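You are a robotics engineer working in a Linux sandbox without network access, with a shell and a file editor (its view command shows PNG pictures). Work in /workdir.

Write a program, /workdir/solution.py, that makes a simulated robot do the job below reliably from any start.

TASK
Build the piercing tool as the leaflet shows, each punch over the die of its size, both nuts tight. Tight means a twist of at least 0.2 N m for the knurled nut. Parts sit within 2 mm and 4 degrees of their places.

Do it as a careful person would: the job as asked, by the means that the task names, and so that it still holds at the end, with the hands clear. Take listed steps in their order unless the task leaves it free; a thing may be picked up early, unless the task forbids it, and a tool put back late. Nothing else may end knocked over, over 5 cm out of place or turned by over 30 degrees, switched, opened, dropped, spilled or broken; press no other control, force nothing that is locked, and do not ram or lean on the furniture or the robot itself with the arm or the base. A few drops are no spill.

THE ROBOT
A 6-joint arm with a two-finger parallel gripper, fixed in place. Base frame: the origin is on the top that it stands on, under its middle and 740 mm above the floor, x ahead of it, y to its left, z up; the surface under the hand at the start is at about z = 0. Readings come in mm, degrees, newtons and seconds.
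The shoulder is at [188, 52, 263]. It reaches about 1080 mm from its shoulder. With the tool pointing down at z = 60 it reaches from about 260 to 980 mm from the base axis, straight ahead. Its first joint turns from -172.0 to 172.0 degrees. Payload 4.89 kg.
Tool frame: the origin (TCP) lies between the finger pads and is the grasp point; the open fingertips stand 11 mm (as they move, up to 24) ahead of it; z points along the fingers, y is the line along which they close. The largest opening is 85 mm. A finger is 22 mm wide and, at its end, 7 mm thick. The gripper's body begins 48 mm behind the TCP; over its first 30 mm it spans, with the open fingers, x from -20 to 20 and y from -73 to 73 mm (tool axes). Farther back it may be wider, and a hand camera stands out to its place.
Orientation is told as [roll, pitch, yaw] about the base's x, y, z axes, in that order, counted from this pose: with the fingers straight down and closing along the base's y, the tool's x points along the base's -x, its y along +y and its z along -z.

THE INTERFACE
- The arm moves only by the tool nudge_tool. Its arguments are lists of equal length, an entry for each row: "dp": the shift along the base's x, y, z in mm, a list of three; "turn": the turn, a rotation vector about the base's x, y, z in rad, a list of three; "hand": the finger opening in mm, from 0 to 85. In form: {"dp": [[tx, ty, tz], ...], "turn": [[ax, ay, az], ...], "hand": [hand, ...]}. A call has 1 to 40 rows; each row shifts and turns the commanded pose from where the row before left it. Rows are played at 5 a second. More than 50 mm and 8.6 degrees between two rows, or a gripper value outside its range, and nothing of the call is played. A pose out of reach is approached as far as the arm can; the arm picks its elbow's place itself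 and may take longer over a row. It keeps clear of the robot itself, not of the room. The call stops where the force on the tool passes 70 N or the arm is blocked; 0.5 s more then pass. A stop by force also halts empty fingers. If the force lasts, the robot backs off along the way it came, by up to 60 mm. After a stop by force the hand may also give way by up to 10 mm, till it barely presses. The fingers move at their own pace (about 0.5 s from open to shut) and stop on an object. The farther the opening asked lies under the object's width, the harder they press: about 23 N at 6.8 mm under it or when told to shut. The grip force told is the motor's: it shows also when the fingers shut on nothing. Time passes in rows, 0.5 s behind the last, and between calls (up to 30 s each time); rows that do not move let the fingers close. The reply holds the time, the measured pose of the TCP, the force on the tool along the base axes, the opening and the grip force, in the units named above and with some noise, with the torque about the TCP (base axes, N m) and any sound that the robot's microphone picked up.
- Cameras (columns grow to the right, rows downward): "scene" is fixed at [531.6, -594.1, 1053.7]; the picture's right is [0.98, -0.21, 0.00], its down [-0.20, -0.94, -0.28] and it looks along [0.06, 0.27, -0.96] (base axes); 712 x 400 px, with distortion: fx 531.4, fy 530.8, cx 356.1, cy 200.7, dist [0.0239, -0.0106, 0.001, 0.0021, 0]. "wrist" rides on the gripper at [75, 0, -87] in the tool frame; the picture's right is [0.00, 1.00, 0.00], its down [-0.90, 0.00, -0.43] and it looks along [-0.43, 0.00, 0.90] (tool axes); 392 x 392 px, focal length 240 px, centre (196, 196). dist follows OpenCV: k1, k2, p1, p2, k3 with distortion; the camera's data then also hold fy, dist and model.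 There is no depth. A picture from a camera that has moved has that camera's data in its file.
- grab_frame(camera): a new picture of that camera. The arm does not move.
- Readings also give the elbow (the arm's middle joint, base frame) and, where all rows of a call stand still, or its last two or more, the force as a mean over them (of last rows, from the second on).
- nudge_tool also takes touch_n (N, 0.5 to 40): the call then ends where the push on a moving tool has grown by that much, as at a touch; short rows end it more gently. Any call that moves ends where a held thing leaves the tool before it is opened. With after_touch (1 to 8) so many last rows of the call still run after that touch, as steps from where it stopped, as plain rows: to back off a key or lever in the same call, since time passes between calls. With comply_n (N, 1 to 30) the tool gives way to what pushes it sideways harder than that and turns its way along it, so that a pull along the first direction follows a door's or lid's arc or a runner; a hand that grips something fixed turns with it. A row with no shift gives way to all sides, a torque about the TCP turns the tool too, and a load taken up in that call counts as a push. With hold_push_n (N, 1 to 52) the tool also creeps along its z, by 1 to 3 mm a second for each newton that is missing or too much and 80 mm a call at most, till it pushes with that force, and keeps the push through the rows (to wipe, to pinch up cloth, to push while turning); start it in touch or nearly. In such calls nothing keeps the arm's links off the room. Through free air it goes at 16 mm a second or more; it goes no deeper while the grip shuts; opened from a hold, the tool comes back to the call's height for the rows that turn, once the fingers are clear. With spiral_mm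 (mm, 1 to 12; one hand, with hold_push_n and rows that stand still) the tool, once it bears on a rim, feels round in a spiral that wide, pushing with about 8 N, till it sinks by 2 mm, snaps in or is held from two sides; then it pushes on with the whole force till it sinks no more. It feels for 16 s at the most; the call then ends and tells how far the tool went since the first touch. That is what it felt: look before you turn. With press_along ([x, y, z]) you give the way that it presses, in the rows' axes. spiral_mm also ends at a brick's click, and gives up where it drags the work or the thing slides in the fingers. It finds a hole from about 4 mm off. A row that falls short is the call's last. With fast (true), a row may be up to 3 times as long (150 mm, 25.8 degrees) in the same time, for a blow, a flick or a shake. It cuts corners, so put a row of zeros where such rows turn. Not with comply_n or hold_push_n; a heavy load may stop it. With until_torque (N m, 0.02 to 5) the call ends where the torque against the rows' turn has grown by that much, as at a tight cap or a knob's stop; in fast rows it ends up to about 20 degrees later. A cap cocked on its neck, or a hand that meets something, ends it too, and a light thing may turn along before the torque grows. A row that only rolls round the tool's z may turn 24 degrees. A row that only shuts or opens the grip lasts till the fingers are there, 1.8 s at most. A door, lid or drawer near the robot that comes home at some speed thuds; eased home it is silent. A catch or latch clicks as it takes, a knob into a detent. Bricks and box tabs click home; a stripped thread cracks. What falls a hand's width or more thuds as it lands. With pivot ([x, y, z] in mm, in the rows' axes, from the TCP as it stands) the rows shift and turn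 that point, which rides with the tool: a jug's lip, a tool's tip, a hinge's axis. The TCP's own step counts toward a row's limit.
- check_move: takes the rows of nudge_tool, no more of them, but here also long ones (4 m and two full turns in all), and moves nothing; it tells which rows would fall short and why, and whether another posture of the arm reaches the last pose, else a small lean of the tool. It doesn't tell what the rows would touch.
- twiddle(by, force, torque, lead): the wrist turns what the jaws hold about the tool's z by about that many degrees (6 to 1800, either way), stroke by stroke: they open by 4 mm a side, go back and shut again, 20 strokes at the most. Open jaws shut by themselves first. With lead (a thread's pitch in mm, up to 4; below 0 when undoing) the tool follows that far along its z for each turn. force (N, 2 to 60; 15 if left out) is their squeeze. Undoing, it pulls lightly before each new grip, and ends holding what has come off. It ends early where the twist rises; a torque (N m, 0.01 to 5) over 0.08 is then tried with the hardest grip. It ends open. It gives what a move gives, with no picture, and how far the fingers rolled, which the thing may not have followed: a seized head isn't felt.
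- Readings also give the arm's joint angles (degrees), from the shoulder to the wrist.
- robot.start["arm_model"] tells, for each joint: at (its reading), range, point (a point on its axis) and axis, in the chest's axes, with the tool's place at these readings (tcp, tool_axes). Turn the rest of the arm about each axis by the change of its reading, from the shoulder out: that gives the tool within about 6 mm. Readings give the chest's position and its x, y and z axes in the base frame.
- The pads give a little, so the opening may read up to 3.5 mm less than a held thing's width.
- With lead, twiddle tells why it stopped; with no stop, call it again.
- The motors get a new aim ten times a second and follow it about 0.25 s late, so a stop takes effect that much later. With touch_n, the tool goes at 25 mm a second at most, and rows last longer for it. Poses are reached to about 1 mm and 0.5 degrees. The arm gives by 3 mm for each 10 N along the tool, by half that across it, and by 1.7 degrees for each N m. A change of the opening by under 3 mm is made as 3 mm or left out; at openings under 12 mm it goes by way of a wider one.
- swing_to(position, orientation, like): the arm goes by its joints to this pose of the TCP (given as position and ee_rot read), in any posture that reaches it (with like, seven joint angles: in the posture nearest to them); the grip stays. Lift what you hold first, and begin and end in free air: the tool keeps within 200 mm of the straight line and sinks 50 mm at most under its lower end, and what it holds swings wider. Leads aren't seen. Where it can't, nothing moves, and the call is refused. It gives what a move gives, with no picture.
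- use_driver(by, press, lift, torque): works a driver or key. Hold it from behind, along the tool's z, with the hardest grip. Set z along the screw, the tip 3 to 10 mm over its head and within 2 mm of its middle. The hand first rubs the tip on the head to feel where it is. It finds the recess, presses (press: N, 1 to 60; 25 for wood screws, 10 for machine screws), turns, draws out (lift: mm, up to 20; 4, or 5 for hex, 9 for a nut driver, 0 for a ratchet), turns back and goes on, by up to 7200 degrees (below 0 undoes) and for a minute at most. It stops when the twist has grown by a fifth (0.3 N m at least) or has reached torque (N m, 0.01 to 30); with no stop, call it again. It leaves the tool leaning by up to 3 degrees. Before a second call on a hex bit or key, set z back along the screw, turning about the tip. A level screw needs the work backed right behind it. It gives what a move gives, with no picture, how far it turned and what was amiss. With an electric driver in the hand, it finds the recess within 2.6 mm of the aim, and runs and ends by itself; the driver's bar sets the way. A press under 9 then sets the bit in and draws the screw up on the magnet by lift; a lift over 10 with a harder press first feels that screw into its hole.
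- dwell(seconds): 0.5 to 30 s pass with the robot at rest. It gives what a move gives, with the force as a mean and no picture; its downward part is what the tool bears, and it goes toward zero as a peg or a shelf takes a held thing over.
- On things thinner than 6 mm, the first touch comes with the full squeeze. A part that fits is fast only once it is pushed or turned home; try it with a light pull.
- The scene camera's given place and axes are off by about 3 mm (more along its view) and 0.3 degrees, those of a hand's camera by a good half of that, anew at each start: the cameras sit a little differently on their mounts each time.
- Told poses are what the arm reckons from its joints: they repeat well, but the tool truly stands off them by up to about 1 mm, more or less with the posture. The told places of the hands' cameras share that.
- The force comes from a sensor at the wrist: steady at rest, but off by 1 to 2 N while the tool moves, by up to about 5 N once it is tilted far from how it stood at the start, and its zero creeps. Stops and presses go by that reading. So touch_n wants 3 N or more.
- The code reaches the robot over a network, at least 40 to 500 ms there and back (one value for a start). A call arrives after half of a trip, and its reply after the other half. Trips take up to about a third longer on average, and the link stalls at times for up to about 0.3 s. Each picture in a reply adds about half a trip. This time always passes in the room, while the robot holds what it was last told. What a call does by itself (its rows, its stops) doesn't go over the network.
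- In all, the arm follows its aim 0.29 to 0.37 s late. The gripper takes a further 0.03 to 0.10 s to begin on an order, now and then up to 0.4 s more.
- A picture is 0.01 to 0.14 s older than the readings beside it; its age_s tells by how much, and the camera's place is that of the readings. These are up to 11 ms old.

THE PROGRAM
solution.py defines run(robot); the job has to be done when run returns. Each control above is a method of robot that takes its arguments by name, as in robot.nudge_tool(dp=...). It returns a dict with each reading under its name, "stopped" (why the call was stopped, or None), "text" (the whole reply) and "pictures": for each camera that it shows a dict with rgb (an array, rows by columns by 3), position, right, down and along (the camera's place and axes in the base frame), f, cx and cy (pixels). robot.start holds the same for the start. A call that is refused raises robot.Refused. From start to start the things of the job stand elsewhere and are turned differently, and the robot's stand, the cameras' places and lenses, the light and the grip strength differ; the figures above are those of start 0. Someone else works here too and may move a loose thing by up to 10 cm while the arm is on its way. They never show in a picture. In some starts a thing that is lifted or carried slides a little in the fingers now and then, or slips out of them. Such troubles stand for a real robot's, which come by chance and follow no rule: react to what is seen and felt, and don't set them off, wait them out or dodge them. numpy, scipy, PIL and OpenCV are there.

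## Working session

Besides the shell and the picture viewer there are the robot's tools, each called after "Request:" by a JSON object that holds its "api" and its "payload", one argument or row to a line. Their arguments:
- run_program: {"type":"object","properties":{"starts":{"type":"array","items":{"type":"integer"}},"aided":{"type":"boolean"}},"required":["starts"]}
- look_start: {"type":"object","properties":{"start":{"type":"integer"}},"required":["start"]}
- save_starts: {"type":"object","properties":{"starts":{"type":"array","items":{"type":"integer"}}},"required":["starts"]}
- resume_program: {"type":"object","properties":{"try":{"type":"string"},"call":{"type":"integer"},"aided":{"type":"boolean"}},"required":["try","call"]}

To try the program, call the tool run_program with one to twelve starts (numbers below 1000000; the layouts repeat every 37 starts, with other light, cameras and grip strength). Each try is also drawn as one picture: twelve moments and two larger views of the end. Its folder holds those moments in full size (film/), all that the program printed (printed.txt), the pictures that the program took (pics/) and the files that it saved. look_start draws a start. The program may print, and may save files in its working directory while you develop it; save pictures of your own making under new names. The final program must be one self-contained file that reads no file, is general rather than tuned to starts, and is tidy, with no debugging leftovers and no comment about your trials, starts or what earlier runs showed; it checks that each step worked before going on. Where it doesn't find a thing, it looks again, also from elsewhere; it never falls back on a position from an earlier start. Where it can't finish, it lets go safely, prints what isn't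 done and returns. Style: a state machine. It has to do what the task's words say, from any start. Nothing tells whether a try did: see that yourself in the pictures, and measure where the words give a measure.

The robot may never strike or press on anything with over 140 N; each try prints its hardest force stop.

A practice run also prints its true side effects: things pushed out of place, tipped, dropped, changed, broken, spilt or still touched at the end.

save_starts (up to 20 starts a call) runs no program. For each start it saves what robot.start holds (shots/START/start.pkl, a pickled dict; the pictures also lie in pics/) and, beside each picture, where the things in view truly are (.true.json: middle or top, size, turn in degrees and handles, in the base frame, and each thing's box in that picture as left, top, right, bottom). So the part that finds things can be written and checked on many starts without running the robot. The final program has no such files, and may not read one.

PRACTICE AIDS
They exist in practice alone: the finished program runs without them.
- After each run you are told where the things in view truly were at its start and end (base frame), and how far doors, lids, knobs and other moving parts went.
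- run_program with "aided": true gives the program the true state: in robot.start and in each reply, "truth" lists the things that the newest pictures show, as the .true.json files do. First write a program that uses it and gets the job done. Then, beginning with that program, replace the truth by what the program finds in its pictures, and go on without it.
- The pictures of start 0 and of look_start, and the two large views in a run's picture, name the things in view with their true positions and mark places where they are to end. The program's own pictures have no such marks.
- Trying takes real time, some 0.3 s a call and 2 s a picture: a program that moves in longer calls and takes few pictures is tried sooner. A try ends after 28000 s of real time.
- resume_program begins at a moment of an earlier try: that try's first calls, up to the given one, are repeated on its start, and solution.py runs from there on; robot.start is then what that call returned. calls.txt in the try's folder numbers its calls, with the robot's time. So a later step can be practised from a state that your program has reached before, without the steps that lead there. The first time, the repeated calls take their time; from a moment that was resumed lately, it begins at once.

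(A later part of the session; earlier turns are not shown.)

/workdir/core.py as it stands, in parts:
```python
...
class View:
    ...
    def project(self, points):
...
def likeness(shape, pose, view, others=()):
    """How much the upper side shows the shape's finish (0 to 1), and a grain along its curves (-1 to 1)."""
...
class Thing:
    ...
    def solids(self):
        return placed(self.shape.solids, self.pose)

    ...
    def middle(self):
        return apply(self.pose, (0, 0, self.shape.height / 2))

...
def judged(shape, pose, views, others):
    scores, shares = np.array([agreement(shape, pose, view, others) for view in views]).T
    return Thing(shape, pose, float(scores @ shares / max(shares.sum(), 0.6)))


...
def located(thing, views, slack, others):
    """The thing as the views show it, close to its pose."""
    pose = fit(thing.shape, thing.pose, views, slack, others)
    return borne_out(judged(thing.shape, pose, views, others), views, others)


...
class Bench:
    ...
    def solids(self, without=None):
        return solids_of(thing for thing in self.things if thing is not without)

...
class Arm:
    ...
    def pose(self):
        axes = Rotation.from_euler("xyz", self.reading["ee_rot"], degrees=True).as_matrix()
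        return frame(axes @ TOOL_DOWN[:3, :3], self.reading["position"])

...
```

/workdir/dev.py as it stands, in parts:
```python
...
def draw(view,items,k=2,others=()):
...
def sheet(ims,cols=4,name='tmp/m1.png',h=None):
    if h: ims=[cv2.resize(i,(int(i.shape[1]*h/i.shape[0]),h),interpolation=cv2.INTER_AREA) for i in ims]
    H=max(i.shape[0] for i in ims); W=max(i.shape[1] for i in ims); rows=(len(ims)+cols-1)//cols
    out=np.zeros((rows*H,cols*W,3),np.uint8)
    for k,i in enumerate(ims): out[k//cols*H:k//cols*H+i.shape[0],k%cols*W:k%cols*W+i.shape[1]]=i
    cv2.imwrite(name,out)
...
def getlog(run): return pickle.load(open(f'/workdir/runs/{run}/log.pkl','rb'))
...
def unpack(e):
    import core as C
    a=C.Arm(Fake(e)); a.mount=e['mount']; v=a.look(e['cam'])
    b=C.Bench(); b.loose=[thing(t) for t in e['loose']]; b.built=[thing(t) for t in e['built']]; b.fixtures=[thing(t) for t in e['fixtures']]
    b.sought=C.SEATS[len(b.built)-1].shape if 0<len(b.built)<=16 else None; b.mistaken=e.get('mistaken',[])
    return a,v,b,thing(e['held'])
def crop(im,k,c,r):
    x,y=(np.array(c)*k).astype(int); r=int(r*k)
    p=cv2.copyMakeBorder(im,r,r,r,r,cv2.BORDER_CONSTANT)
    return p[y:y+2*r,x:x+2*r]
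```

View /workdir/runs/038_start79/pics/000_scene.png

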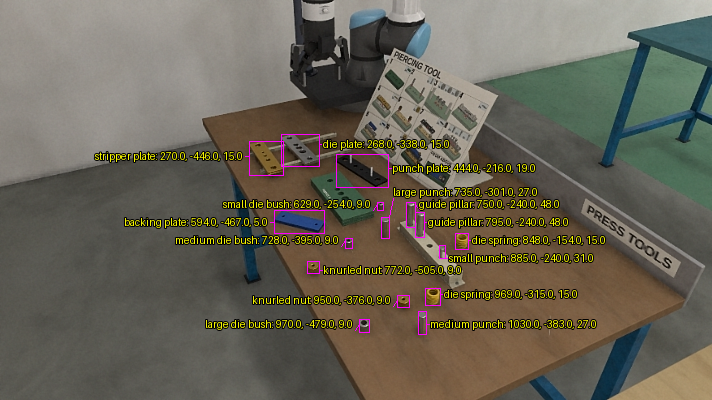

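View /workdir/runs/037_start79/film/07_293s.png

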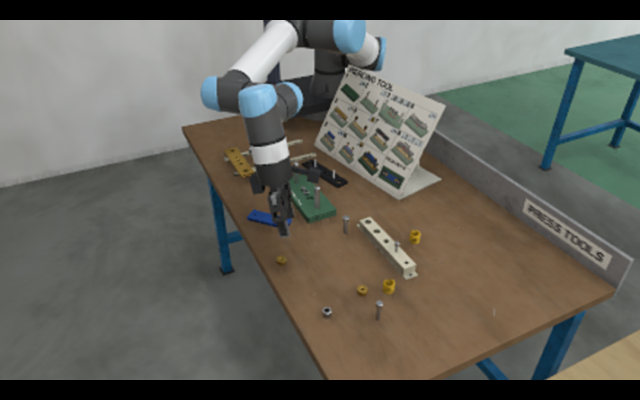

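Request:
{"api": "run_program", "payload": {
  "starts": [93,95,96,97,98,99,101,103,104,105,107,108],
  "aided": false
}}

```text
start 93: the program ran to its end; ended at 987 s after 428 calls; force stops 0; side effects: none; picture: runs/039_start93/film.png
truly, at the start (base frame, mm): guide pillar middle [750.0, -240.0, 48.0], turned 0.0 degrees; guide pillar middle [795.0, -240.0, 48.0], turned 0.0 degrees; small die bush middle [894.0, -122.0, 9.0], turned -132.0 degrees; medium die bush middle [711.0, -313.0, 9.0], turned 111.0 degrees; large die bush middle [511.0, -411.0, 9.0], turned -172.0 degrees; die plate middle [270.0, -298.0, 15.0], turned 0.0 degrees; stripper plate middle [270.0, -446.0, 15.0], turned 0.0 degrees; die spring middle [447.0, -237.0, 15.0], turned -81.0 degrees; die spring middle [798.0, -302.0, 15.0], turned 16.0 degrees; punch plate middle [270.0, -224.0, 29.0], turned 0.0 degrees; small punch middle [885.0, -240.0, 31.0], turned 0.0 degrees; medium punch middle [647.0, -446.0, 27.0], turned 27.0 degrees; large punch middle [808.0, -142.0, 27.0], turned -68.0 degrees; backing plate middle [270.0, -372.0, 15.0], turned 0.0 degrees; knurled nut middle [874.0, -487.0, 9.0], turned 87.0 degrees; knurled nut middle [878.0, -374.0, 9.0], turned 43.0 degrees
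truly, at the end (base frame, mm): guide pillar middle [622.0, -330.0, 48.0], turned -8.0 degrees; guide pillar middle [478.0, -329.0, 48.0], turned -34.0 degrees; die plate middle [550.0, -330.0, 27.0], turned 0.0 degrees; stripper plate middle [550.0, -330.0, 36.0], turned 0.0 degrees; die spring middle [622.0, -330.0, 56.0], turned -81.0 degrees; punch plate middle [550.0, -330.0, 90.0], turned 0.0 degrees; backing plate middle [550.0, -329.0, 94.0], turned 0.0 degrees; knurled nut middle [596.0, -329.0, 108.0], turned 39.0 degrees; knurled nut middle [504.0, -330.0, 108.0], turned 14.0 degrees; tool bolster middle [550.0, -330.0, 11.0], turned 0.0 degrees; piercing tool leaflet middle [553.0, -35.0, 133.0], turned 10.0 degrees
aim: stopped in row 5: the held thing left the tool; the commanded pose is now the measured one
aim: stopped in row 6: the held thing left the tool; the commanded pose is now the measured one
pick: stopped in row 1: the held thing left the tool; the commanded pose is now the measured one
The piercing tool is built and both nuts are tight.

start 95: the program ran to its end; ended at 1605 s after 469 calls; force stops 0; side effects: none; picture: runs/039_start95/film.png
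truly, at the start (base frame, mm): guide pillar middle [750.0, -240.0, 48.0], turned 0.0 degrees; guide pillar middle [795.0, -240.0, 48.0], turned 0.0 degrees; small die bush middle [557.0, -225.0, 9.0], turned -36.0 degrees; medium die bush middle [671.0, -162.0, 9.0], turned 61.0 degrees; large die bush middle [751.0, -180.0, 9.0], turned 132.0 degrees; die plate middle [270.0, -298.0, 15.0], turned 0.0 degrees; stripper plate middle [270.0, -446.0, 15.0], turned 0.0 degrees; die spring middle [981.0, -387.0, 15.0], turned -34.0 degrees; die spring middle [850.0, -119.0, 15.0], turned 129.0 degrees; punch plate middle [347.0, -205.0, 28.0], turned -12.0 degrees; small punch middle [885.0, -240.0, 31.0], turned 0.0 degrees; medium punch middle [757.0, -406.0, 27.0], turned 165.0 degrees; large punch middle [627.0, -201.0, 27.0], turned 96.0 degrees; backing plate middle [556.0, -477.0, 5.0], turned -158.0 degrees; knurled nut middle [873.0, -434.0, 9.0], turned 7.0 degrees; knurled nut middle [722.0, -344.0, 9.0], turned -1.0 degrees
truly, at the end (base frame, mm): guide pillar middle [622.0, -330.0, 48.0], turned -12.0 degrees; guide pillar middle [478.0, -329.0, 48.0], turned -34.0 degrees; die plate middle [550.0, -330.0, 27.0], turned 0.0 degrees; stripper plate middle [550.0, -330.0, 36.0], turned -1.0 degrees; punch plate middle [550.0, -330.0, 90.0], turned 0.0 degrees; backing plate middle [550.0, -330.0, 94.0], turned 180.0 degrees; knurled nut middle [596.0, -330.0, 108.0], turned -61.0 degrees; knurled nut middle [504.0, -330.0, 108.0], turned -31.0 degrees; tool bolster middle [550.0, -330.0, 11.0], turned 0.0 degrees; piercing tool leaflet middle [584.0, -2.0, 133.0], turned 8.0 degrees
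pick: the fingers missed the small die bush
sight: the small die bush is not as it was
aim: stopped in row 1: the held thing left the tool; the commanded pose is now the measured one
tighten: the nut is not tight yet
tighten: the nut is not tight yet
tighten: the nut is not tight yet
tighten: the nut is not tight yet
tighten: the nut is not tight yet
tighten: the nut is not tight yet
The piercing tool is built and both nuts are tight.

start 96: the program ran to its end; ended at 1014 s after 395 calls; force stops 0; side effects: none; picture: runs/039_start96/film.png
truly, at the start (base frame, mm): guide pillar middle [750.0, -190.0, 48.0], turned 0.0 degrees; guide pillar middle [795.0, -190.0, 48.0], turned 0.0 degrees; small die bush middle [776.0, -462.0, 9.0], turned 0.0 degrees; medium die bush middle [526.0, -154.0, 9.0], turned -78.0 degrees; large die bush middle [436.0, -478.0, 9.0], turned 83.0 degrees; die plate middle [270.0, -248.0, 15.0], turned 0.0 degrees; stripper plate middle [270.0, -396.0, 15.0], turned 0.0 degrees; die spring middle [629.0, -400.0, 15.0], turned 167.0 degrees; die spring middle [929.0, -360.0, 15.0], turned -77.0 degrees; punch plate middle [381.0, -163.0, 25.0], turned 1.0 degrees; small punch middle [885.0, -190.0, 31.0], turned 0.0 degrees; medium punch middle [860.0, -313.0, 27.0], turned -150.0 degrees; large punch middle [630.0, -166.0, 27.0], turned 37.0 degrees; backing plate middle [270.0, -322.0, 15.0], turned 0.0 degrees; knurled nut middle [1016.0, -185.0, 9.0], turned -171.0 degrees; knurled nut middle [925.0, -441.0, 9.0], turned 51.0 degrees
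truly, at the end (base frame, mm): guide pillar middle [478.0, -280.0, 48.0], turned -34.0 degrees; guide pillar middle [622.0, -280.0, 48.0], turned -12.0 degrees; die plate middle [550.0, -280.0, 27.0], turned 0.0 degrees; stripper plate middle [550.0, -280.0, 36.0], turned -1.0 degrees; punch plate middle [550.0, -280.0, 90.0], turned 0.0 degrees; backing plate middle [550.0, -280.0, 94.0], turned 0.0 degrees; knurled nut middle [596.0, -279.0, 108.0], turned 115.0 degrees; knurled nut middle [504.0, -280.0, 108.0], turned 21.0 degrees; tool bolster middle [550.0, -280.0, 11.0], turned 0.0 degrees; piercing tool leaflet middle [510.0, 55.0, 133.0], turned 9.0 degrees
sight: the medium die bush is not as it was
The piercing tool is built and both nuts are tight.

start 97: the program ran to its end; ended at 1069 s after 398 calls; force stops 0; side effects: none; picture: runs/039_start97/film.png
truly, at the start (base frame, mm): guide pillar middle [750.0, -240.0, 48.0], turned 0.0 degrees; guide pillar middle [795.0, -240.0, 48.0], turned 0.0 degrees; small die bush middle [588.0, -411.0, 9.0], turned 117.0 degrees; medium die bush middle [934.0, -515.0, 9.0], turned -81.0 degrees; large die bush middle [489.0, -457.0, 9.0], turned -51.0 degrees; die plate middle [270.0, -298.0, 15.0], turned 0.0 degrees; stripper plate middle [270.0, -446.0, 15.0], turned 0.0 degrees; die spring middle [842.0, -311.0, 15.0], turned 115.0 degrees; die spring middle [723.0, -384.0, 15.0], turned -140.0 degrees; punch plate middle [343.0, -222.0, 28.0], turned 9.0 degrees; small punch middle [885.0, -240.0, 31.0], turned 0.0 degrees; medium punch middle [702.0, -438.0, 27.0], turned -159.0 degrees; large punch middle [693.0, -208.0, 27.0], turned -93.0 degrees; backing plate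 middle [270.0, -372.0, 15.0], turned 0.0 degrees; knurled nut middle [566.0, -466.0, 9.0], turned 148.0 degrees; knurled nut middle [656.0, -451.0, 9.0], turned 89.0 degrees
truly, at the end (base frame, mm): guide pillar middle [622.0, -330.0, 48.0], turned -11.0 degrees; guide pillar middle [478.0, -330.0, 48.0], turned -34.0 degrees; die plate middle [550.0, -330.0, 27.0], turned 0.0 degrees; stripper plate middle [550.0, -330.0, 36.0], turned -1.0 degrees; punch plate middle [550.0, -330.0, 90.0], turned 0.0 degrees; backing plate middle [551.0, -329.0, 94.0], turned 0.0 degrees; knurled nut middle [596.0, -330.0, 108.0], turned 127.0 degrees; knurled nut middle [504.0, -330.0, 108.0], turned 48.0 degrees; tool bolster middle [550.0, -330.0, 11.0], turned 0.0 degrees; piercing tool leaflet middle [524.0, -32.0, 133.0], turned 6.0 degrees
aim: stopped in row 1: the held thing left the tool; the commanded pose is now the measured one
The piercing tool is built and both nuts are tight.

start 98: the simulator could not run this start; take another

start 99: the program ran to its end; ended at 1038 s after 408 calls; force stops 0; side effects: none; picture: runs/039_start99/film.png
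truly, at the start (base frame, mm): guide pillar middle [750.0, -240.0, 48.0], turned 0.0 degrees; guide pillar middle [795.0, -240.0, 48.0], turned 0.0 degrees; small die bush middle [688.0, -220.0, 9.0], turned 114.0 degrees; medium die bush middle [836.0, -489.0, 9.0], turned -1.0 degrees; large die bush middle [784.0, -393.0, 9.0], turned 4.0 degrees; die plate middle [269.0, -283.0, 15.0], turned 0.0 degrees; stripper plate middle [270.0, -446.0, 15.0], turned 0.0 degrees; die spring middle [1007.0, -307.0, 15.0], turned -152.0 degrees; die spring middle [709.0, -425.0, 15.0], turned -93.0 degrees; punch plate middle [281.0, -177.0, 26.0], turned 1.0 degrees; small punch middle [885.0, -240.0, 31.0], turned 0.0 degrees; medium punch middle [814.0, -140.0, 27.0], turned -102.0 degrees; large punch middle [847.0, -336.0, 27.0], turned -131.0 degrees; backing plate middle [519.0, -205.0, 5.0], turned 174.0 degrees; knurled nut middle [784.0, -101.0, 9.0], turned 96.0 degrees; knurled nut middle [715.0, -297.0, 9.0], turned -85.0 degrees
truly, at the end (base frame, mm): guide pillar middle [478.0, -330.0, 48.0], turned -34.0 degrees; guide pillar middle [622.0, -330.0, 48.0], turned -12.0 degrees; die plate middle [550.0, -330.0, 27.0], turned 0.0 degrees; stripper plate middle [550.0, -330.0, 36.0], turned -1.0 degrees; die spring middle [622.0, -331.0, 56.0], turned 91.0 degrees; punch plate middle [550.0, -330.0, 90.0], turned 0.0 degrees; backing plate middle [550.0, -330.0, 94.0], turned -180.0 degrees; knurled nut middle [504.0, -330.0, 108.0], turned 34.0 degrees; knurled nut middle [596.0, -330.0, 108.0], turned -137.0 degrees; tool bolster middle [550.0, -330.0, 11.0], turned 0.0 degrees; piercing tool leaflet middle [518.0, 4.0, 133.0], turned 1.0 degrees
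aim: stopped in row 5: the held thing left the tool; the commanded pose is now the measured one
tighten: the nut is not tight yet
The piercing tool is built and both nuts are tight.

start 101: the program ran to its end; ended at 951 s after 388 calls; force stops 0; side effects: none; picture: runs/039_start101/film.png
truly, at the start (base frame, mm): guide pillar middle [750.0, -240.0, 48.0], turned 0.0 degrees; guide pillar middle [795.0, -240.0, 48.0], turned 0.0 degrees; small die bush middle [692.0, -171.0, 9.0], turned -151.0 degrees; medium die bush middle [475.0, -251.0, 9.0], turned 5.0 degrees; large die bush middle [439.0, -185.0, 9.0], turned 165.0 degrees; die plate middle [270.0, -298.0, 15.0], turned 0.0 degrees; stripper plate middle [270.0, -446.0, 15.0], turned 0.0 degrees; die spring middle [814.0, -305.0, 15.0], turned 90.0 degrees; die spring middle [638.0, -429.0, 15.0], turned 144.0 degrees; punch plate middle [270.0, -224.0, 29.0], turned 0.0 degrees; small punch middle [885.0, -240.0, 31.0], turned 0.0 degrees; medium punch middle [843.0, -423.0, 27.0], turned -157.0 degrees; large punch middle [994.0, -286.0, 27.0], turned -90.0 degrees; backing plate middle [464.0, -449.0, 5.0], turned -14.0 degrees; knurled nut middle [599.0, -243.0, 9.0], turned 86.0 degrees; knurled nut middle [941.0, -106.0, 9.0], turned 134.0 degrees
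truly, at the end (base frame, mm): guide pillar middle [478.0, -330.0, 48.0], turned -34.0 degrees; guide pillar middle [622.0, -330.0, 48.0], turned -12.0 degrees; die plate middle [550.0, -330.0, 27.0], turned 0.0 degrees; stripper plate middle [550.0, -330.0, 36.0], turned 0.0 degrees; punch plate middle [550.0, -330.0, 90.0], turned 0.0 degrees; backing plate middle [550.0, -330.0, 94.0], turned 0.0 degrees; knurled nut middle [596.0, -330.0, 108.0], turned 43.0 degrees; knurled nut middle [504.0, -330.0, 108.0], turned 80.0 degrees; tool bolster middle [550.0, -330.0, 11.0], turned 0.0 degrees; piercing tool leaflet middle [533.0, -20.0, 133.0], turned 2.0 degrees
The piercing tool is built and both nuts are tight.

start 103: the program ran to its end; ended at 1148 s after 477 calls; force stops 0; side effects: none; picture: runs/039_start103/film.png
truly, at the start (base frame, mm): guide pillar middle [750.0, -240.0, 48.0], turned 0.0 degrees; guide pillar middle [795.0, -240.0, 48.0], turned 0.0 degrees; small die bush middle [697.0, -340.0, 9.0], turned 107.0 degrees; medium die bush middle [909.0, -190.0, 9.0], turned -73.0 degrees; large die bush middle [402.0, -327.0, 9.0], turned 77.0 degrees; die plate middle [270.0, -298.0, 15.0], turned 0.0 degrees; stripper plate middle [270.0, -446.0, 15.0], turned 0.0 degrees; die spring middle [557.0, -234.0, 15.0], turned 64.0 degrees; die spring middle [560.0, -435.0, 15.0], turned 126.0 degrees; punch plate middle [285.0, -183.0, 28.0], turned -8.0 degrees; small punch middle [885.0, -240.0, 31.0], turned 0.0 degrees; medium punch middle [793.0, -472.0, 27.0], turned -130.0 degrees; large punch middle [761.0, -369.0, 27.0], turned 119.0 degrees; backing plate middle [270.0, -372.0, 15.0], turned 0.0 degrees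; knurled nut middle [612.0, -174.0, 9.0], turned -70.0 degrees; knurled nut middle [630.0, -231.0, 9.0], turned -61.0 degrees
truly, at the end (base frame, mm): guide pillar middle [478.0, -330.0, 48.0], turned -34.0 degrees; guide pillar middle [622.0, -330.0, 48.0], turned -12.0 degrees; die plate middle [550.0, -330.0, 27.0], turned 0.0 degrees; stripper plate middle [550.0, -330.0, 36.0], turned -1.0 degrees; punch plate middle [550.0, -330.0, 90.0], turned 0.0 degrees; backing plate middle [550.0, -330.0, 94.0], turned 0.0 degrees; knurled nut middle [504.0, -330.0, 108.0], turned -108.0 degrees; knurled nut middle [596.0, -330.0, 108.0], turned -120.0 degrees; tool bolster middle [550.0, -330.0, 11.0], turned 0.0 degrees; piercing tool leaflet middle [513.0, 7.0, 133.0], turned 3.0 degrees
tighten: the nut is not to be seen on its stud
tighten: the nut is not to be seen on its stud
tighten: the nut is not to be seen on its stud
tighten: the nut is not to be seen on its stud
tighten: the nut is not to be seen on its stud
tighten: the nut is not to be seen on its stud
tighten: the nut is not to be seen on its stud
tighten: the nut is not to be seen on its stud
tighten: the nut is not to be seen on its stud
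tighten: the nut is not to be seen on its stud
tighten: the nut is not to be seen on its stud
tighten: the nut is not to be seen on its stud
tighten: the nut is not to be seen on its stud
tighten: the nut is not to be seen on its stud
tighten: the nut is not to be seen on its stud
tighten: the nut is not to be seen on its stud
tighten: the nut is not to be seen on its stud
The piercing tool is built and both nuts are tight.

start 104: the program ran to its end; ended at 1498 s after 528 calls; force stops 0; side effects: none; picture: runs/039_start104/film.png
truly, at the start (base frame, mm): guide pillar middle [240.0, -350.0, 48.0], turned 90.0 degrees; guide pillar middle [240.0, -305.0, 48.0], turned 90.0 degrees; small die bush middle [389.0, -223.0, 9.0], turned -56.0 degrees; medium die bush middle [370.0, -395.0, 9.0], turned 26.0 degrees; large die bush middle [486.0, -559.0, 9.0], turned -49.0 degrees; die plate middle [307.0, -833.0, 15.0], turned 92.0 degrees; stripper plate middle [446.0, -830.0, 15.0], turned 90.0 degrees; die spring middle [150.0, -421.0, 15.0], turned -102.0 degrees; die spring middle [301.0, -181.0, 15.0], turned 48.0 degrees; punch plate middle [224.0, -830.0, 29.0], turned 90.0 degrees; small punch middle [240.0, -215.0, 31.0], turned 90.0 degrees; medium punch middle [450.0, -236.0, 27.0], turned -72.0 degrees; large punch middle [341.0, -308.0, 27.0], turned -13.0 degrees; backing plate middle [372.0, -830.0, 15.0], turned 90.0 degrees; knurled nut middle [425.0, -148.0, 9.0], turned 76.0 degrees; knurled nut middle [393.0, -308.0, 9.0], turned 31.0 degrees
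truly, at the end (base frame, mm): guide pillar middle [330.0, -622.0, 48.0], turned 88.0 degrees; guide pillar middle [331.0, -478.0, 48.0], turned 92.0 degrees; die plate middle [330.0, -550.0, 27.0], turned 90.0 degrees; stripper plate middle [330.0, -550.0, 36.0], turned 90.0 degrees; punch plate middle [330.0, -549.0, 90.0], turned 90.0 degrees; backing plate middle [330.0, -550.0, 94.0], turned 90.0 degrees; knurled nut middle [330.0, -503.0, 108.0], turned 2.0 degrees; knurled nut middle [330.0, -595.0, 108.0], turned -7.0 degrees; tool bolster middle [330.0, -550.0, 11.0], turned 90.0 degrees; piercing tool leaflet middle [20.0, -610.0, 133.0], turned 90.0 degrees
pick: stopped in row 1: the held thing left the tool; the commanded pose is now the measured one
aim: stopped in row 6: the held thing left the tool; the commanded pose is now the measured one
stage: stopped in row 1: the held thing left the tool; the commanded pose is now the measured one
aim: stopped in row 9: the held thing left the tool; the commanded pose is now the measured one
approach: the backing plate is out of reach
approach: the backing plate is out of reach
approach: the backing plate is out of reach
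tighten: the nut is not tight yet
tighten: the nut is not tight yet
tighten: the nut is not tight yet
The piercing tool is built and both nuts are tight.

start 105: the program ran to its end; ended at 997 s after 404 calls; force stops 0; side effects: none; picture: runs/039_start105/film.png
truly, at the start (base frame, mm): guide pillar middle [750.0, -190.0, 48.0], turned 0.0 degrees; guide pillar middle [795.0, -190.0, 48.0], turned 0.0 degrees; small die bush middle [735.0, -114.0, 9.0], turned -113.0 degrees; medium die bush middle [555.0, -375.0, 9.0], turned 11.0 degrees; large die bush middle [802.0, -280.0, 9.0], turned 35.0 degrees; die plate middle [273.0, -235.0, 15.0], turned 1.0 degrees; stripper plate middle [270.0, -396.0, 15.0], turned 0.0 degrees; die spring middle [974.0, -262.0, 15.0], turned 98.0 degrees; die spring middle [733.0, -382.0, 15.0], turned -91.0 degrees; punch plate middle [324.0, -145.0, 29.0], turned 9.0 degrees; small punch middle [885.0, -190.0, 31.0], turned 0.0 degrees; medium punch middle [893.0, -328.0, 27.0], turned -178.0 degrees; large punch middle [735.0, -318.0, 27.0], turned 149.0 degrees; backing plate middle [270.0, -322.0, 15.0], turned 0.0 degrees; knurled nut middle [890.0, -113.0, 9.0], turned -31.0 degrees; knurled nut middle [980.0, -330.0, 9.0], turned 23.0 degrees
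truly, at the end (base frame, mm): guide pillar middle [478.0, -280.0, 48.0], turned -34.0 degrees; guide pillar middle [622.0, -280.0, 48.0], turned -12.0 degrees; die plate middle [550.0, -280.0, 27.0], turned 0.0 degrees; stripper plate middle [550.0, -280.0, 36.0], turned 0.0 degrees; die spring middle [622.0, -281.0, 56.0], turned 98.0 degrees; die spring middle [478.0, -279.0, 56.0], turned -106.0 degrees; punch plate middle [550.0, -280.0, 90.0], turned 0.0 degrees; backing plate middle [550.0, -280.0, 94.0], turned 0.0 degrees; knurled nut middle [504.0, -280.0, 108.0], turned -85.0 degrees; knurled nut middle [596.0, -280.0, 108.0], turned -35.0 degrees; tool bolster middle [550.0, -280.0, 11.0], turned 0.0 degrees; piercing tool leaflet middle [544.0, 43.0, 133.0], turned 8.0 degrees
The piercing tool is built and both nuts are tight.

start 107: the program ran to its end; ended at 912 s after 408 calls; force stops 0; side effects: none; picture: runs/039_start107/film.png
truly, at the start (base frame, mm): guide pillar middle [750.0, -240.0, 48.0], turned 0.0 degrees; guide pillar middle [795.0, -240.0, 48.0], turned 0.0 degrees; small die bush middle [1016.0, -280.0, 9.0], turned 17.0 degrees; medium die bush middle [584.0, -422.0, 9.0], turned 13.0 degrees; large die bush middle [642.0, -145.0, 9.0], turned -67.0 degrees; die plate middle [273.0, -309.0, 15.0], turned 1.0 degrees; stripper plate middle [270.0, -446.0, 15.0], turned 0.0 degrees; die spring middle [920.0, -390.0, 15.0], turned 52.0 degrees; die spring middle [842.0, -400.0, 15.0], turned 103.0 degrees; punch plate middle [310.0, -204.0, 29.0], turned -161.0 degrees; small punch middle [885.0, -240.0, 31.0], turned 0.0 degrees; medium punch middle [895.0, -295.0, 27.0], turned 129.0 degrees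; large punch middle [892.0, -167.0, 27.0], turned 55.0 degrees; backing plate middle [479.0, -480.0, 5.0], turned 25.0 degrees; knurled nut middle [901.0, -499.0, 9.0], turned 180.0 degrees; knurled nut middle [848.0, -337.0, 9.0], turned -163.0 degrees
truly, at the end (base frame, mm): guide pillar middle [622.0, -330.0, 48.0], turned -13.0 degrees; guide pillar middle [478.0, -330.0, 48.0], turned -34.0 degrees; die plate middle [550.0, -330.0, 27.0], turned 0.0 degrees; stripper plate middle [550.0, -331.0, 36.0], turned 0.0 degrees; punch plate middle [550.0, -331.0, 90.0], turned 0.0 degrees; backing plate middle [550.0, -330.0, 94.0], turned 0.0 degrees; knurled nut middle [596.0, -330.0, 108.0], turned 137.0 degrees; knurled nut middle [504.0, -331.0, 108.0], turned 163.0 degrees; tool bolster middle [550.0, -330.0, 11.0], turned 0.0 degrees; piercing tool leaflet middle [635.0, -7.0, 133.0], turned 0.0 degrees
The piercing tool is built and both nuts are tight.

start 108: the program ran to its end; ended at 1128 s after 412 calls; force stops 0; side effects: none; picture: runs/039_start108/film.png
truly, at the start (base frame, mm): guide pillar middle [750.0, -240.0, 48.0], turned 0.0 degrees; guide pillar middle [795.0, -240.0, 48.0], turned 0.0 degrees; small die bush middle [892.0, -191.0, 9.0], turned -150.0 degrees; medium die bush middle [641.0, -417.0, 9.0], turned 114.0 degrees; large die bush middle [863.0, -282.0, 9.0], turned 32.0 degrees; die plate middle [269.0, -296.0, 15.0], turned 0.0 degrees; stripper plate middle [270.0, -446.0, 15.0], turned 0.0 degrees; die spring middle [874.0, -465.0, 15.0], turned 67.0 degrees; die spring middle [740.0, -444.0, 15.0], turned 128.0 degrees; punch plate middle [270.0, -224.0, 29.0], turned 0.0 degrees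; small punch middle [885.0, -240.0, 31.0], turned 0.0 degrees; medium punch middle [922.0, -294.0, 27.0], turned 165.0 degrees; large punch middle [752.0, -164.0, 27.0], turned 127.0 degrees; backing plate middle [270.0, -372.0, 15.0], turned 0.0 degrees; knurled nut middle [797.0, -92.0, 9.0], turned 49.0 degrees; knurled nut middle [884.0, -112.0, 9.0], turned 59.0 degrees
truly, at the end (base frame, mm): guide pillar middle [478.0, -330.0, 48.0], turned -34.0 degrees; guide pillar middle [622.0, -331.0, 48.0], turned -12.0 degrees; die plate middle [550.0, -330.0, 27.0], turned 0.0 degrees; stripper plate middle [550.0, -330.0, 36.0], turned 0.0 degrees; punch plate middle [550.0, -330.0, 90.0], turned 0.0 degrees; backing plate middle [549.0, -330.0, 94.0], turned 0.0 degrees; knurled nut middle [596.0, -330.0, 108.0], turned -21.0 degrees; knurled nut middle [504.0, -330.0, 108.0], turned -5.0 degrees; tool bolster middle [550.0, -330.0, 11.0], turned 0.0 degrees; piercing tool leaflet middle [480.0, -54.0, 133.0], turned 13.0 degrees
aim: stopped in row 5: the held thing left the tool; the commanded pose is now the measured one
pick: stopped in row 1: the held thing left the tool; the commanded pose is now the measured one
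The piercing tool is built and both nuts are tight.
```

```bash
cd /workdir; cat tr.sh; ./tr.sh 039_start103 15 17 200 | head -70
```

```text
#!/bin/bash
# tr.sh run from-part to-part [width]
awk -v lo=$2 -v hi=$3 '/^== /{p=$2} p>=lo && p<=hi' runs/$1/trace.txt | grep -v "search.* -$" | grep -v "^  recover" | sed 's/np.float64//g; s/array//g; s/stopped in row/row/; s/  */ /g' | cut -c1-${4:-170}
== 15 knurled nut #301 t=489.9
 sight #303-304 [ 614. -174.3 -0. ] 0.80 lean 0 cost 0.0
 aim #307-310 held 0.65 d [-0.1 0.2 -0.3] 0.1 | [plate 0.00 [ 551.8 -330.9 70.7]]
 #313 nudge [7] pos [505.7, -331.4, 135.5] F [-0.5, -0.7, 0.3] o 24.7 g 31.0 | row 10: touch 
 insert #310-313 short 0.3
 check #316-317 [nut 0.74 [ 505.7 -331.7 104.7]] [plate 0.17 [ 551.6 -331.2 70.7]] 
 #321 nudge [6] pos [505.6, -332.4, 136.7] F [0.0, 0.0, 0.2] o 38.8 g 0.0 | 
 #322 twidd [1800.0, 28.0, 1.0, 0.3] pos [505.3, -330.7, 133.7] F [-0.4, -0.7, 0.4] o 37.6 g 0.0 920.0 | 
 #323 twidd [993.3834767797143, 28.0, 1.0, 0.3] pos [505.4, -330.6, 131.4] F [-0.3, 0.0, 0.0] o 37.2 g 0.0 900.0 | 
 #324 twidd [93.38347677971433, 28.0, 1.0, 0.3] pos [505.3, -330.8, 131.1] F [-0.1, -0.4, 0.2] o 37.2 g 0.0 93.0 | 
 run_down #317-325 [nut 0.73 [ 506. -331.8 104.9]] 
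== 16 knurled nut #325 t=670.7
 sight #327-328 [ 631.7 -231.6 -0. ] 0.81 lean 0 cost 0.0
 aim #331-334 held 0.66 d [-0.1 0.3 -0.6] 0.1 | [plate 0.33 [ 552.8 -331.5 70.7]]
 #337 nudge [7] pos [598.5, -330.3, 137.5] F [-1.0, -0.2, -0.6] o 24.7 g 30.8 | row 8: touch 
 #339 nudge [7] pos [598.1, -330.5, 135.7] F [-0.2, 0.1, 0.6] o 24.7 g 30.7 | row 8: touch 
 insert #334-339 short 0.7
 check #342-343 [nut 0.79 [ 597.8 -331.1 104.7]] [plate 0.42 [ 552.9 -331.5 70.7]] 
 #347 nudge [6] pos [598.5, -330.7, 136.4] F [-0.1, -0.1, 0.1] o 38.8 g 0.1 | 
 #348 twidd [1800.0, 28.0, 1.0, 0.3] pos [597.7, -328.8, 133.9] F [-0.4, -0.4, 0.2] o 38.0 g 0.1 930.0 | 
 #349 twidd [983.9436052005287, 28.0, 1.0, 0.3] pos [597.5, -329.1, 131.5] F [-0.1, -1.0, -0.2] o 38.0 g 0.1 900.0 | 
 #350 twidd [83.94360520052874, 28.0, 1.0, 0.3] pos [597.5, -329.2, 131.6] F [-0.5, -0.8, -0.1] o 38.0 g 0.1 84.0 | 
 run_down #343-351 [nut 0.80 [ 598. -331. 105.3]] 
== 17 #351 t=854.9
 #355 nudge [6] pos [597.7, -329.4, 131.3] F [0.0, -0.6, 0.6] o 38.0 g 0.0 | 
 #356 twidd [720.0, 28.0, 1.0, 0.3] pos [597.3, -329.8, 130.5] F [0.0, -0.7, 0.3] o 37.6 g 0.0 281.0 | the twist at the wrist rose to the torque asked for 
 tighten #351-357 [nut 0.79 [ 598. -329.8 100.2]] 
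 !! tighten #357-360 t=899.8: the nut is not to be seen on its stud [nut 0.15 [ 506.3 -331.3 98.7]]
 !! tighten #362-365 t=905.7: the nut is not to be seen on its stud [nut 0.18 [ 506.2 -331.2 98.8]]
 !! tighten #367-370 t=911.9: the nut is not to be seen on its stud [nut 0.12 [ 506.1 -331.7 99.9]]
 !! tighten #372-375 t=919.1: the nut is not to be seen on its stud [nut 0.31 [ 505.8 -331.9 99.2]]
 !! tighten #377-380 t=930.1: the nut is not to be seen on its stud [nut 0.28 [ 506.7 -330.9 97.4]]
 !! tighten #382-385 t=938.1: the nut is not to be seen on its stud [nut 0.11 [ 506. -331.7 99.8]]
 !! tighten #387-390 t=949.2: the nut is not to be seen on its stud [nut 0.23 [ 506. -331.6 100. ]]
 !! tighten #392-396 t=967.1: the nut is not to be seen on its stud [nut 0.29 [ 506.3 -331.8 99.2]]
 !! tighten #398-401 t=973.3: the nut is not to be seen on its stud [nut 0.17 [ 505.6 -331.7 99.3]]
 !! tighten #403-406 t=979.5: the nut is not to be seen on its stud [nut 0.12 [ 506.1 -331.5 99.9]]
 !! tighten #408-411 t=986.1: the nut is not to be seen on its stud [nut 0.28 [ 505.4 -331.8 99.1]]
 !! tighten #413-416 t=991.9: the nut is not to be seen on its stud [nut 0.29 [ 506.3 -331.8 99.5]]
 !! tighten #418-421 t=1002.9: the nut is not to be seen on its stud [nut 0.27 [ 506. -331.6 99.4]]
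 !! tighten #423-426 t=1013.9: the nut is not to be seen on its stud [nut 0.21 [ 505.3 -331.6 99.2]]
 !! tighten #428-432 t=1031.8: the nut is not to be seen on its stud [nut 0.19 [ 506. -331.6 99.8]]
 !! tighten #434-437 t=1037.2: the nut is not to be seen on its stud [nut 0.28 [ 506. -330.3 99.6]]
 !! tighten #439-442 t=1043.4: the nut is not to be seen on its stud [nut 0.29 [ 505.7 -330.7 98.1]]
 #448 nudge [6] pos [506.7, -330.7, 127.8] F [-0.7, -1.1, 0.3] o 37.6 g 0.0 | 
 #449 twidd [720.0, 28.0, 1.0, 0.23] pos [505.6, -327.5, 126.5] F [-0.6, -0.5, 0.0] o 37.2 g 0.0 213.0 | the twist at the wrist rose to the torque asked for 
 tighten #444-450 [nut 0.52 [ 506.6 -330.5 96.7]] 
 #454 nudge [6] pos [598.3, -329.8, 130.7] F [-0.6, -0.8, 0.0] o 37.2 g 0.0 | 
 #455 twidd [720.0, 28.0, 1.0, 0.3] pos [598.1, -329.8, 131.1] F [-0.7, -1.2, 0.1] o 36.5 g 0.0 0.0 | the twist at the wrist rose to the torque asked for 
 tighten #450-456 [nut 0.79 [ 598.6 -330.1 99.8]] 
 #460 nudge [6] pos [505.7, -329.4, 127.9] F [-0.5, -0.8, 0.1] o 39.5 g 0.0 | 
 #461 twidd [720.0, 28.0, 1.0, 0.3] pos [505.3, -329.5, 127.3] F [-0.3, -0.8, 0.3] o 37.2 g 0.1 25.0 | the twist at the wrist rose to the torque asked for 
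 tighten #456-462 [nut 0.70 [ 505.9 -329.3 97.1]] 
 #468 nudge [6] pos [551.8, -330.5, 94.0] F [-0.6, -0.5, 0.1] o 60.0 g 0.1 | 
 square #462-473 ([], [(([ 551.7, -330.2]), (0.3)), (([ 551.5, -330.2]), (0.3))])
 square #473-476 ([], [(([ 551.7, -330.3]), (0.3)), (([ 551.7, -330.4]), (0.3))])
 finish #476-477 
real 2173 cpu 64 sim 1148.3
```

```bash
cd /workdir && ./tr.sh 039_start95 17 17 220 | head -60; grep -c EXC runs/039_*/trace.txt
```

```text
== 17 #379 t=915.1
 #383 nudge [6] pos [595.2, -329.7, 131.6] F [0.2, -0.5, 0.8] o 37.7 g 0.1 | 
 #384 twidd [720.0, 28.0, 1.0, 0.3] pos [596.2, -330.7, 130.1] F [0.1, -0.1, 0.3] o 37.9 g 0.2 720.0 | 
 !! tighten #379-385 t=975.1: the nut is not tight yet [nut 0.74 [ 595.7 -330.2 99.7]]
 #391 nudge [6] pos [595.4, -329.8, 131.2] F [0.4, -0.8, 0.6] o 37.9 g 0.1 | 
 #392 twidd [720.0, 28.0, 1.0, 0.26] pos [595.3, -330.5, 130.6] F [0.5, -0.7, 0.7] o 37.7 g 0.0 657.0 | 
 #393 twidd [63.0, 28.0, 1.0, 0.26] pos [595.1, -331.6, 130.5] F [0.3, -1.0, -0.1] o 36.7 g 0.1 63.0 | 
 !! tighten #387-394 t=1071.4: the nut is not tight yet [nut 0.77 [ 595.6 -330.3 99.4]]
 #400 nudge [6] pos [595.5, -330.7, 130.9] F [0.4, -0.7, 0.8] o 40.1 g 0.1 | 
 #401 twidd [720.0, 28.0, 1.0, 0.23] pos [595.1, -331.3, 129.9] F [0.1, -0.7, -0.1] o 37.7 g 0.1 508.0 | 
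 #402 twidd [212.0, 28.0, 1.0, 0.23] pos [595.5, -330.9, 129.8] F [0.0, -0.3, 0.8] o 37.7 g 0.1 36.0 | the twist at the wrist rose to the torque asked for 
 tighten #396-403 [nut 0.77 [ 595.5 -330.5 99.6]] 
 #407 nudge [6] pos [503.5, -329.1, 130.2] F [0.0, -0.2, 0.2] o 37.7 g 0.1 | 
 #408 twidd [720.0, 28.0, 1.0, 0.3] pos [503.9, -328.9, 128.5] F [-0.6, -0.6, 0.1] o 37.7 g 0.0 220.0 | it turns too hard, or the strokes slip, at about 0.27 N m 
 tighten #403-409 [nut 0.60 [ 502.9 -329. 98.9]] 
 #413 nudge [6] pos [595.3, -331.0, 130.6] F [-0.1, -0.5, 0.6] o 37.7 g 0.0 | 
 #414 twidd [720.0, 28.0, 1.0, 0.3] pos [595.0, -331.8, 129.5] F [-0.7, -0.6, 0.3] o 37.9 g 0.1 720.0 | 
 !! tighten #409-415 t=1261.2: the nut is not tight yet [nut 0.76 [ 595.9 -331.8 99. ]]
 #421 nudge [6] pos [596.0, -331.7, 130.8] F [-0.7, -0.8, 0.6] o 37.9 g 0.0 | 
 #422 twidd [720.0, 28.0, 1.0, 0.26] pos [595.4, -332.5, 130.1] F [-0.9, -0.8, 0.6] o 37.7 g 0.1 578.0 | 
 #423 twidd [142.0, 28.0, 1.0, 0.26] pos [595.1, -331.7, 130.0] F [-0.7, -0.7, 0.9] o 36.7 g 0.1 142.0 | 
 !! tighten #417-424 t=1357.9: the nut is not tight yet [nut 0.80 [ 595.5 -331.5 99.6]]
 #430 nudge [6] pos [595.4, -331.6, 131.0] F [-0.6, -0.7, 0.8] o 36.7 g 0.0 | 
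 #431 twidd [720.0, 28.0, 1.0, 0.23] pos [595.3, -332.7, 131.5] F [-0.5, -0.4, 0.5] o 37.7 g 0.0 256.0 | the twist at the wrist rose to the torque asked for 
 tighten #426-432 [nut 0.79 [ 595.8 -332.1 99.5]] 
 #436 nudge [6] pos [502.9, -329.5, 130.4] F [-0.6, -0.6, 0.7] o 37.7 g 0.1 | 
 #437 twidd [720.0, 28.0, 1.0, 0.3] pos [503.4, -329.5, 129.2] F [-0.2, -0.9, 0.4] o 37.2 g 0.1 720.0 | 
 !! tighten #432-438 t=1481.5: the nut is not tight yet [nut 0.82 [ 502.9 -329. 99. ]]
 #444 nudge [6] pos [503.2, -328.8, 129.8] F [-0.8, -0.6, 0.6] o 37.2 g 0.2 | 
 #445 twidd [720.0, 28.0, 1.0, 0.26] pos [503.2, -329.2, 129.0] F [-0.6, -1.2, 0.1] o 37.9 g 0.1 720.0 | 
 !! tighten #440-446 t=1557.9: the nut is not tight yet [nut 0.88 [ 503.3 -328.9 98.9]]
 #452 nudge [6] pos [503.3, -328.1, 129.7] F [-0.2, -0.9, 0.5] o 37.9 g 0.0 | 
 #453 twidd [720.0, 28.0, 1.0, 0.23] pos [503.0, -328.1, 129.8] F [-0.5, -0.8, 0.4] o 37.7 g 0.0 0.0 | the twist at the wrist rose to the torque asked for 
 tighten #448-454 [nut 0.78 [ 503.1 -328.8 98.9]] 
 #460 nudge [6] pos [548.7, -331.0, 94.0] F [-0.4, -0.9, 0.7] o 60.5 g 0.1 | 
 square #454-465 ([], [(([ 549.8, -330.8]), (-0.4)), (([ 549.7, -330.7]), (-0.4))])
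 square #465-468 ([], [(([ 550.2, -330.7]), (-0.4)), (([ 550.2, -330.8]), (-0.5))])
 finish #468-469 
real 3782 cpu 64 sim 1604.8
runs/039_start101/trace.txt:0
runs/039_start103/trace.txt:0
runs/039_start104/trace.txt:0
runs/039_start105/trace.txt:0
runs/039_start107/trace.txt:0
runs/039_start108/trace.txt:0
runs/039_start93/trace.txt:0
runs/039_start95/trace.txt:0
runs/039_start96/trace.txt:0
runs/039_start97/trace.txt:0
runs/039_start99/trace.txt:0
```

```bash
cd /workdir && cat > t_n103.py <<'E'
from dev import *; import core as C
L=getlog('039_start103')
ims=[]
for e in L:
    if e['n'] in (354,360,365,370,375,380,447,459):
        a,v,b,h=unpack(e)
        nuts=[t for t in b.built if t.shape is C.NUT]
        nut=min(nuts,key=lambda t:np.linalg.norm(t.middle[:2]-a.pose[:2,3]))
        seen=C.located(nut,[v],C.ON_STUD,b.solids(nut))
        raw=C.judged(C.NUT,seen.pose,[v],b.solids(nut)).score
        print(e['n'],nut.pose[:3,3].round(1),seen.pose[:3,3].round(1),round(seen.score,2),round(raw,2),C.likeness(C.NUT,seen.pose,v,b.solids(nut)))
        im=draw(v,[(C.NUT,seen.pose)],4,b.solids(nut))
        ims.append(crop(im,4,v.project(nut.middle),42))
sheet(ims,4)
E
./py t_n103.py
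```

```text
354 [ 598. -331.  100.] [ 598.  -329.8  100.2] 0.79 0.79 (1.0, -0.0031239110976457596)
360 [ 506.  -331.8   99.6] [ 506.3 -331.3   98.7] 0.15 0.15 (1.0, 0.2834900915622711)
365 [ 506.  -331.8   99.6] [ 506.2 -331.2   98.8] 0.18 0.18 (0.9473201632499695, 0.4573929011821747)
370 [ 506.  -331.8   99.6] [ 506.1 -331.7   99.9] 0.12 0.12 (0.881274402141571, 0.5425359010696411)
375 [ 506.  -331.8   99.6] [ 505.8 -331.9   99.2] 0.31 0.31 (1.0, 0.40100762248039246)
380 [ 506.  -331.8   99.6] [ 506.7 -330.9   97.4] 0.28 0.28 (1.0, 0.0066294437274336815)
447 [ 506.  -331.8   99.6] [ 506.6 -330.5   96.7] 0.52 0.52 (1.0, 0.017248425632715225)
459 [ 506.6 -330.5   96.7] [ 505.9 -329.3   97.1] 0.7 0.7 (1.0, 0.007042649667710066)
```

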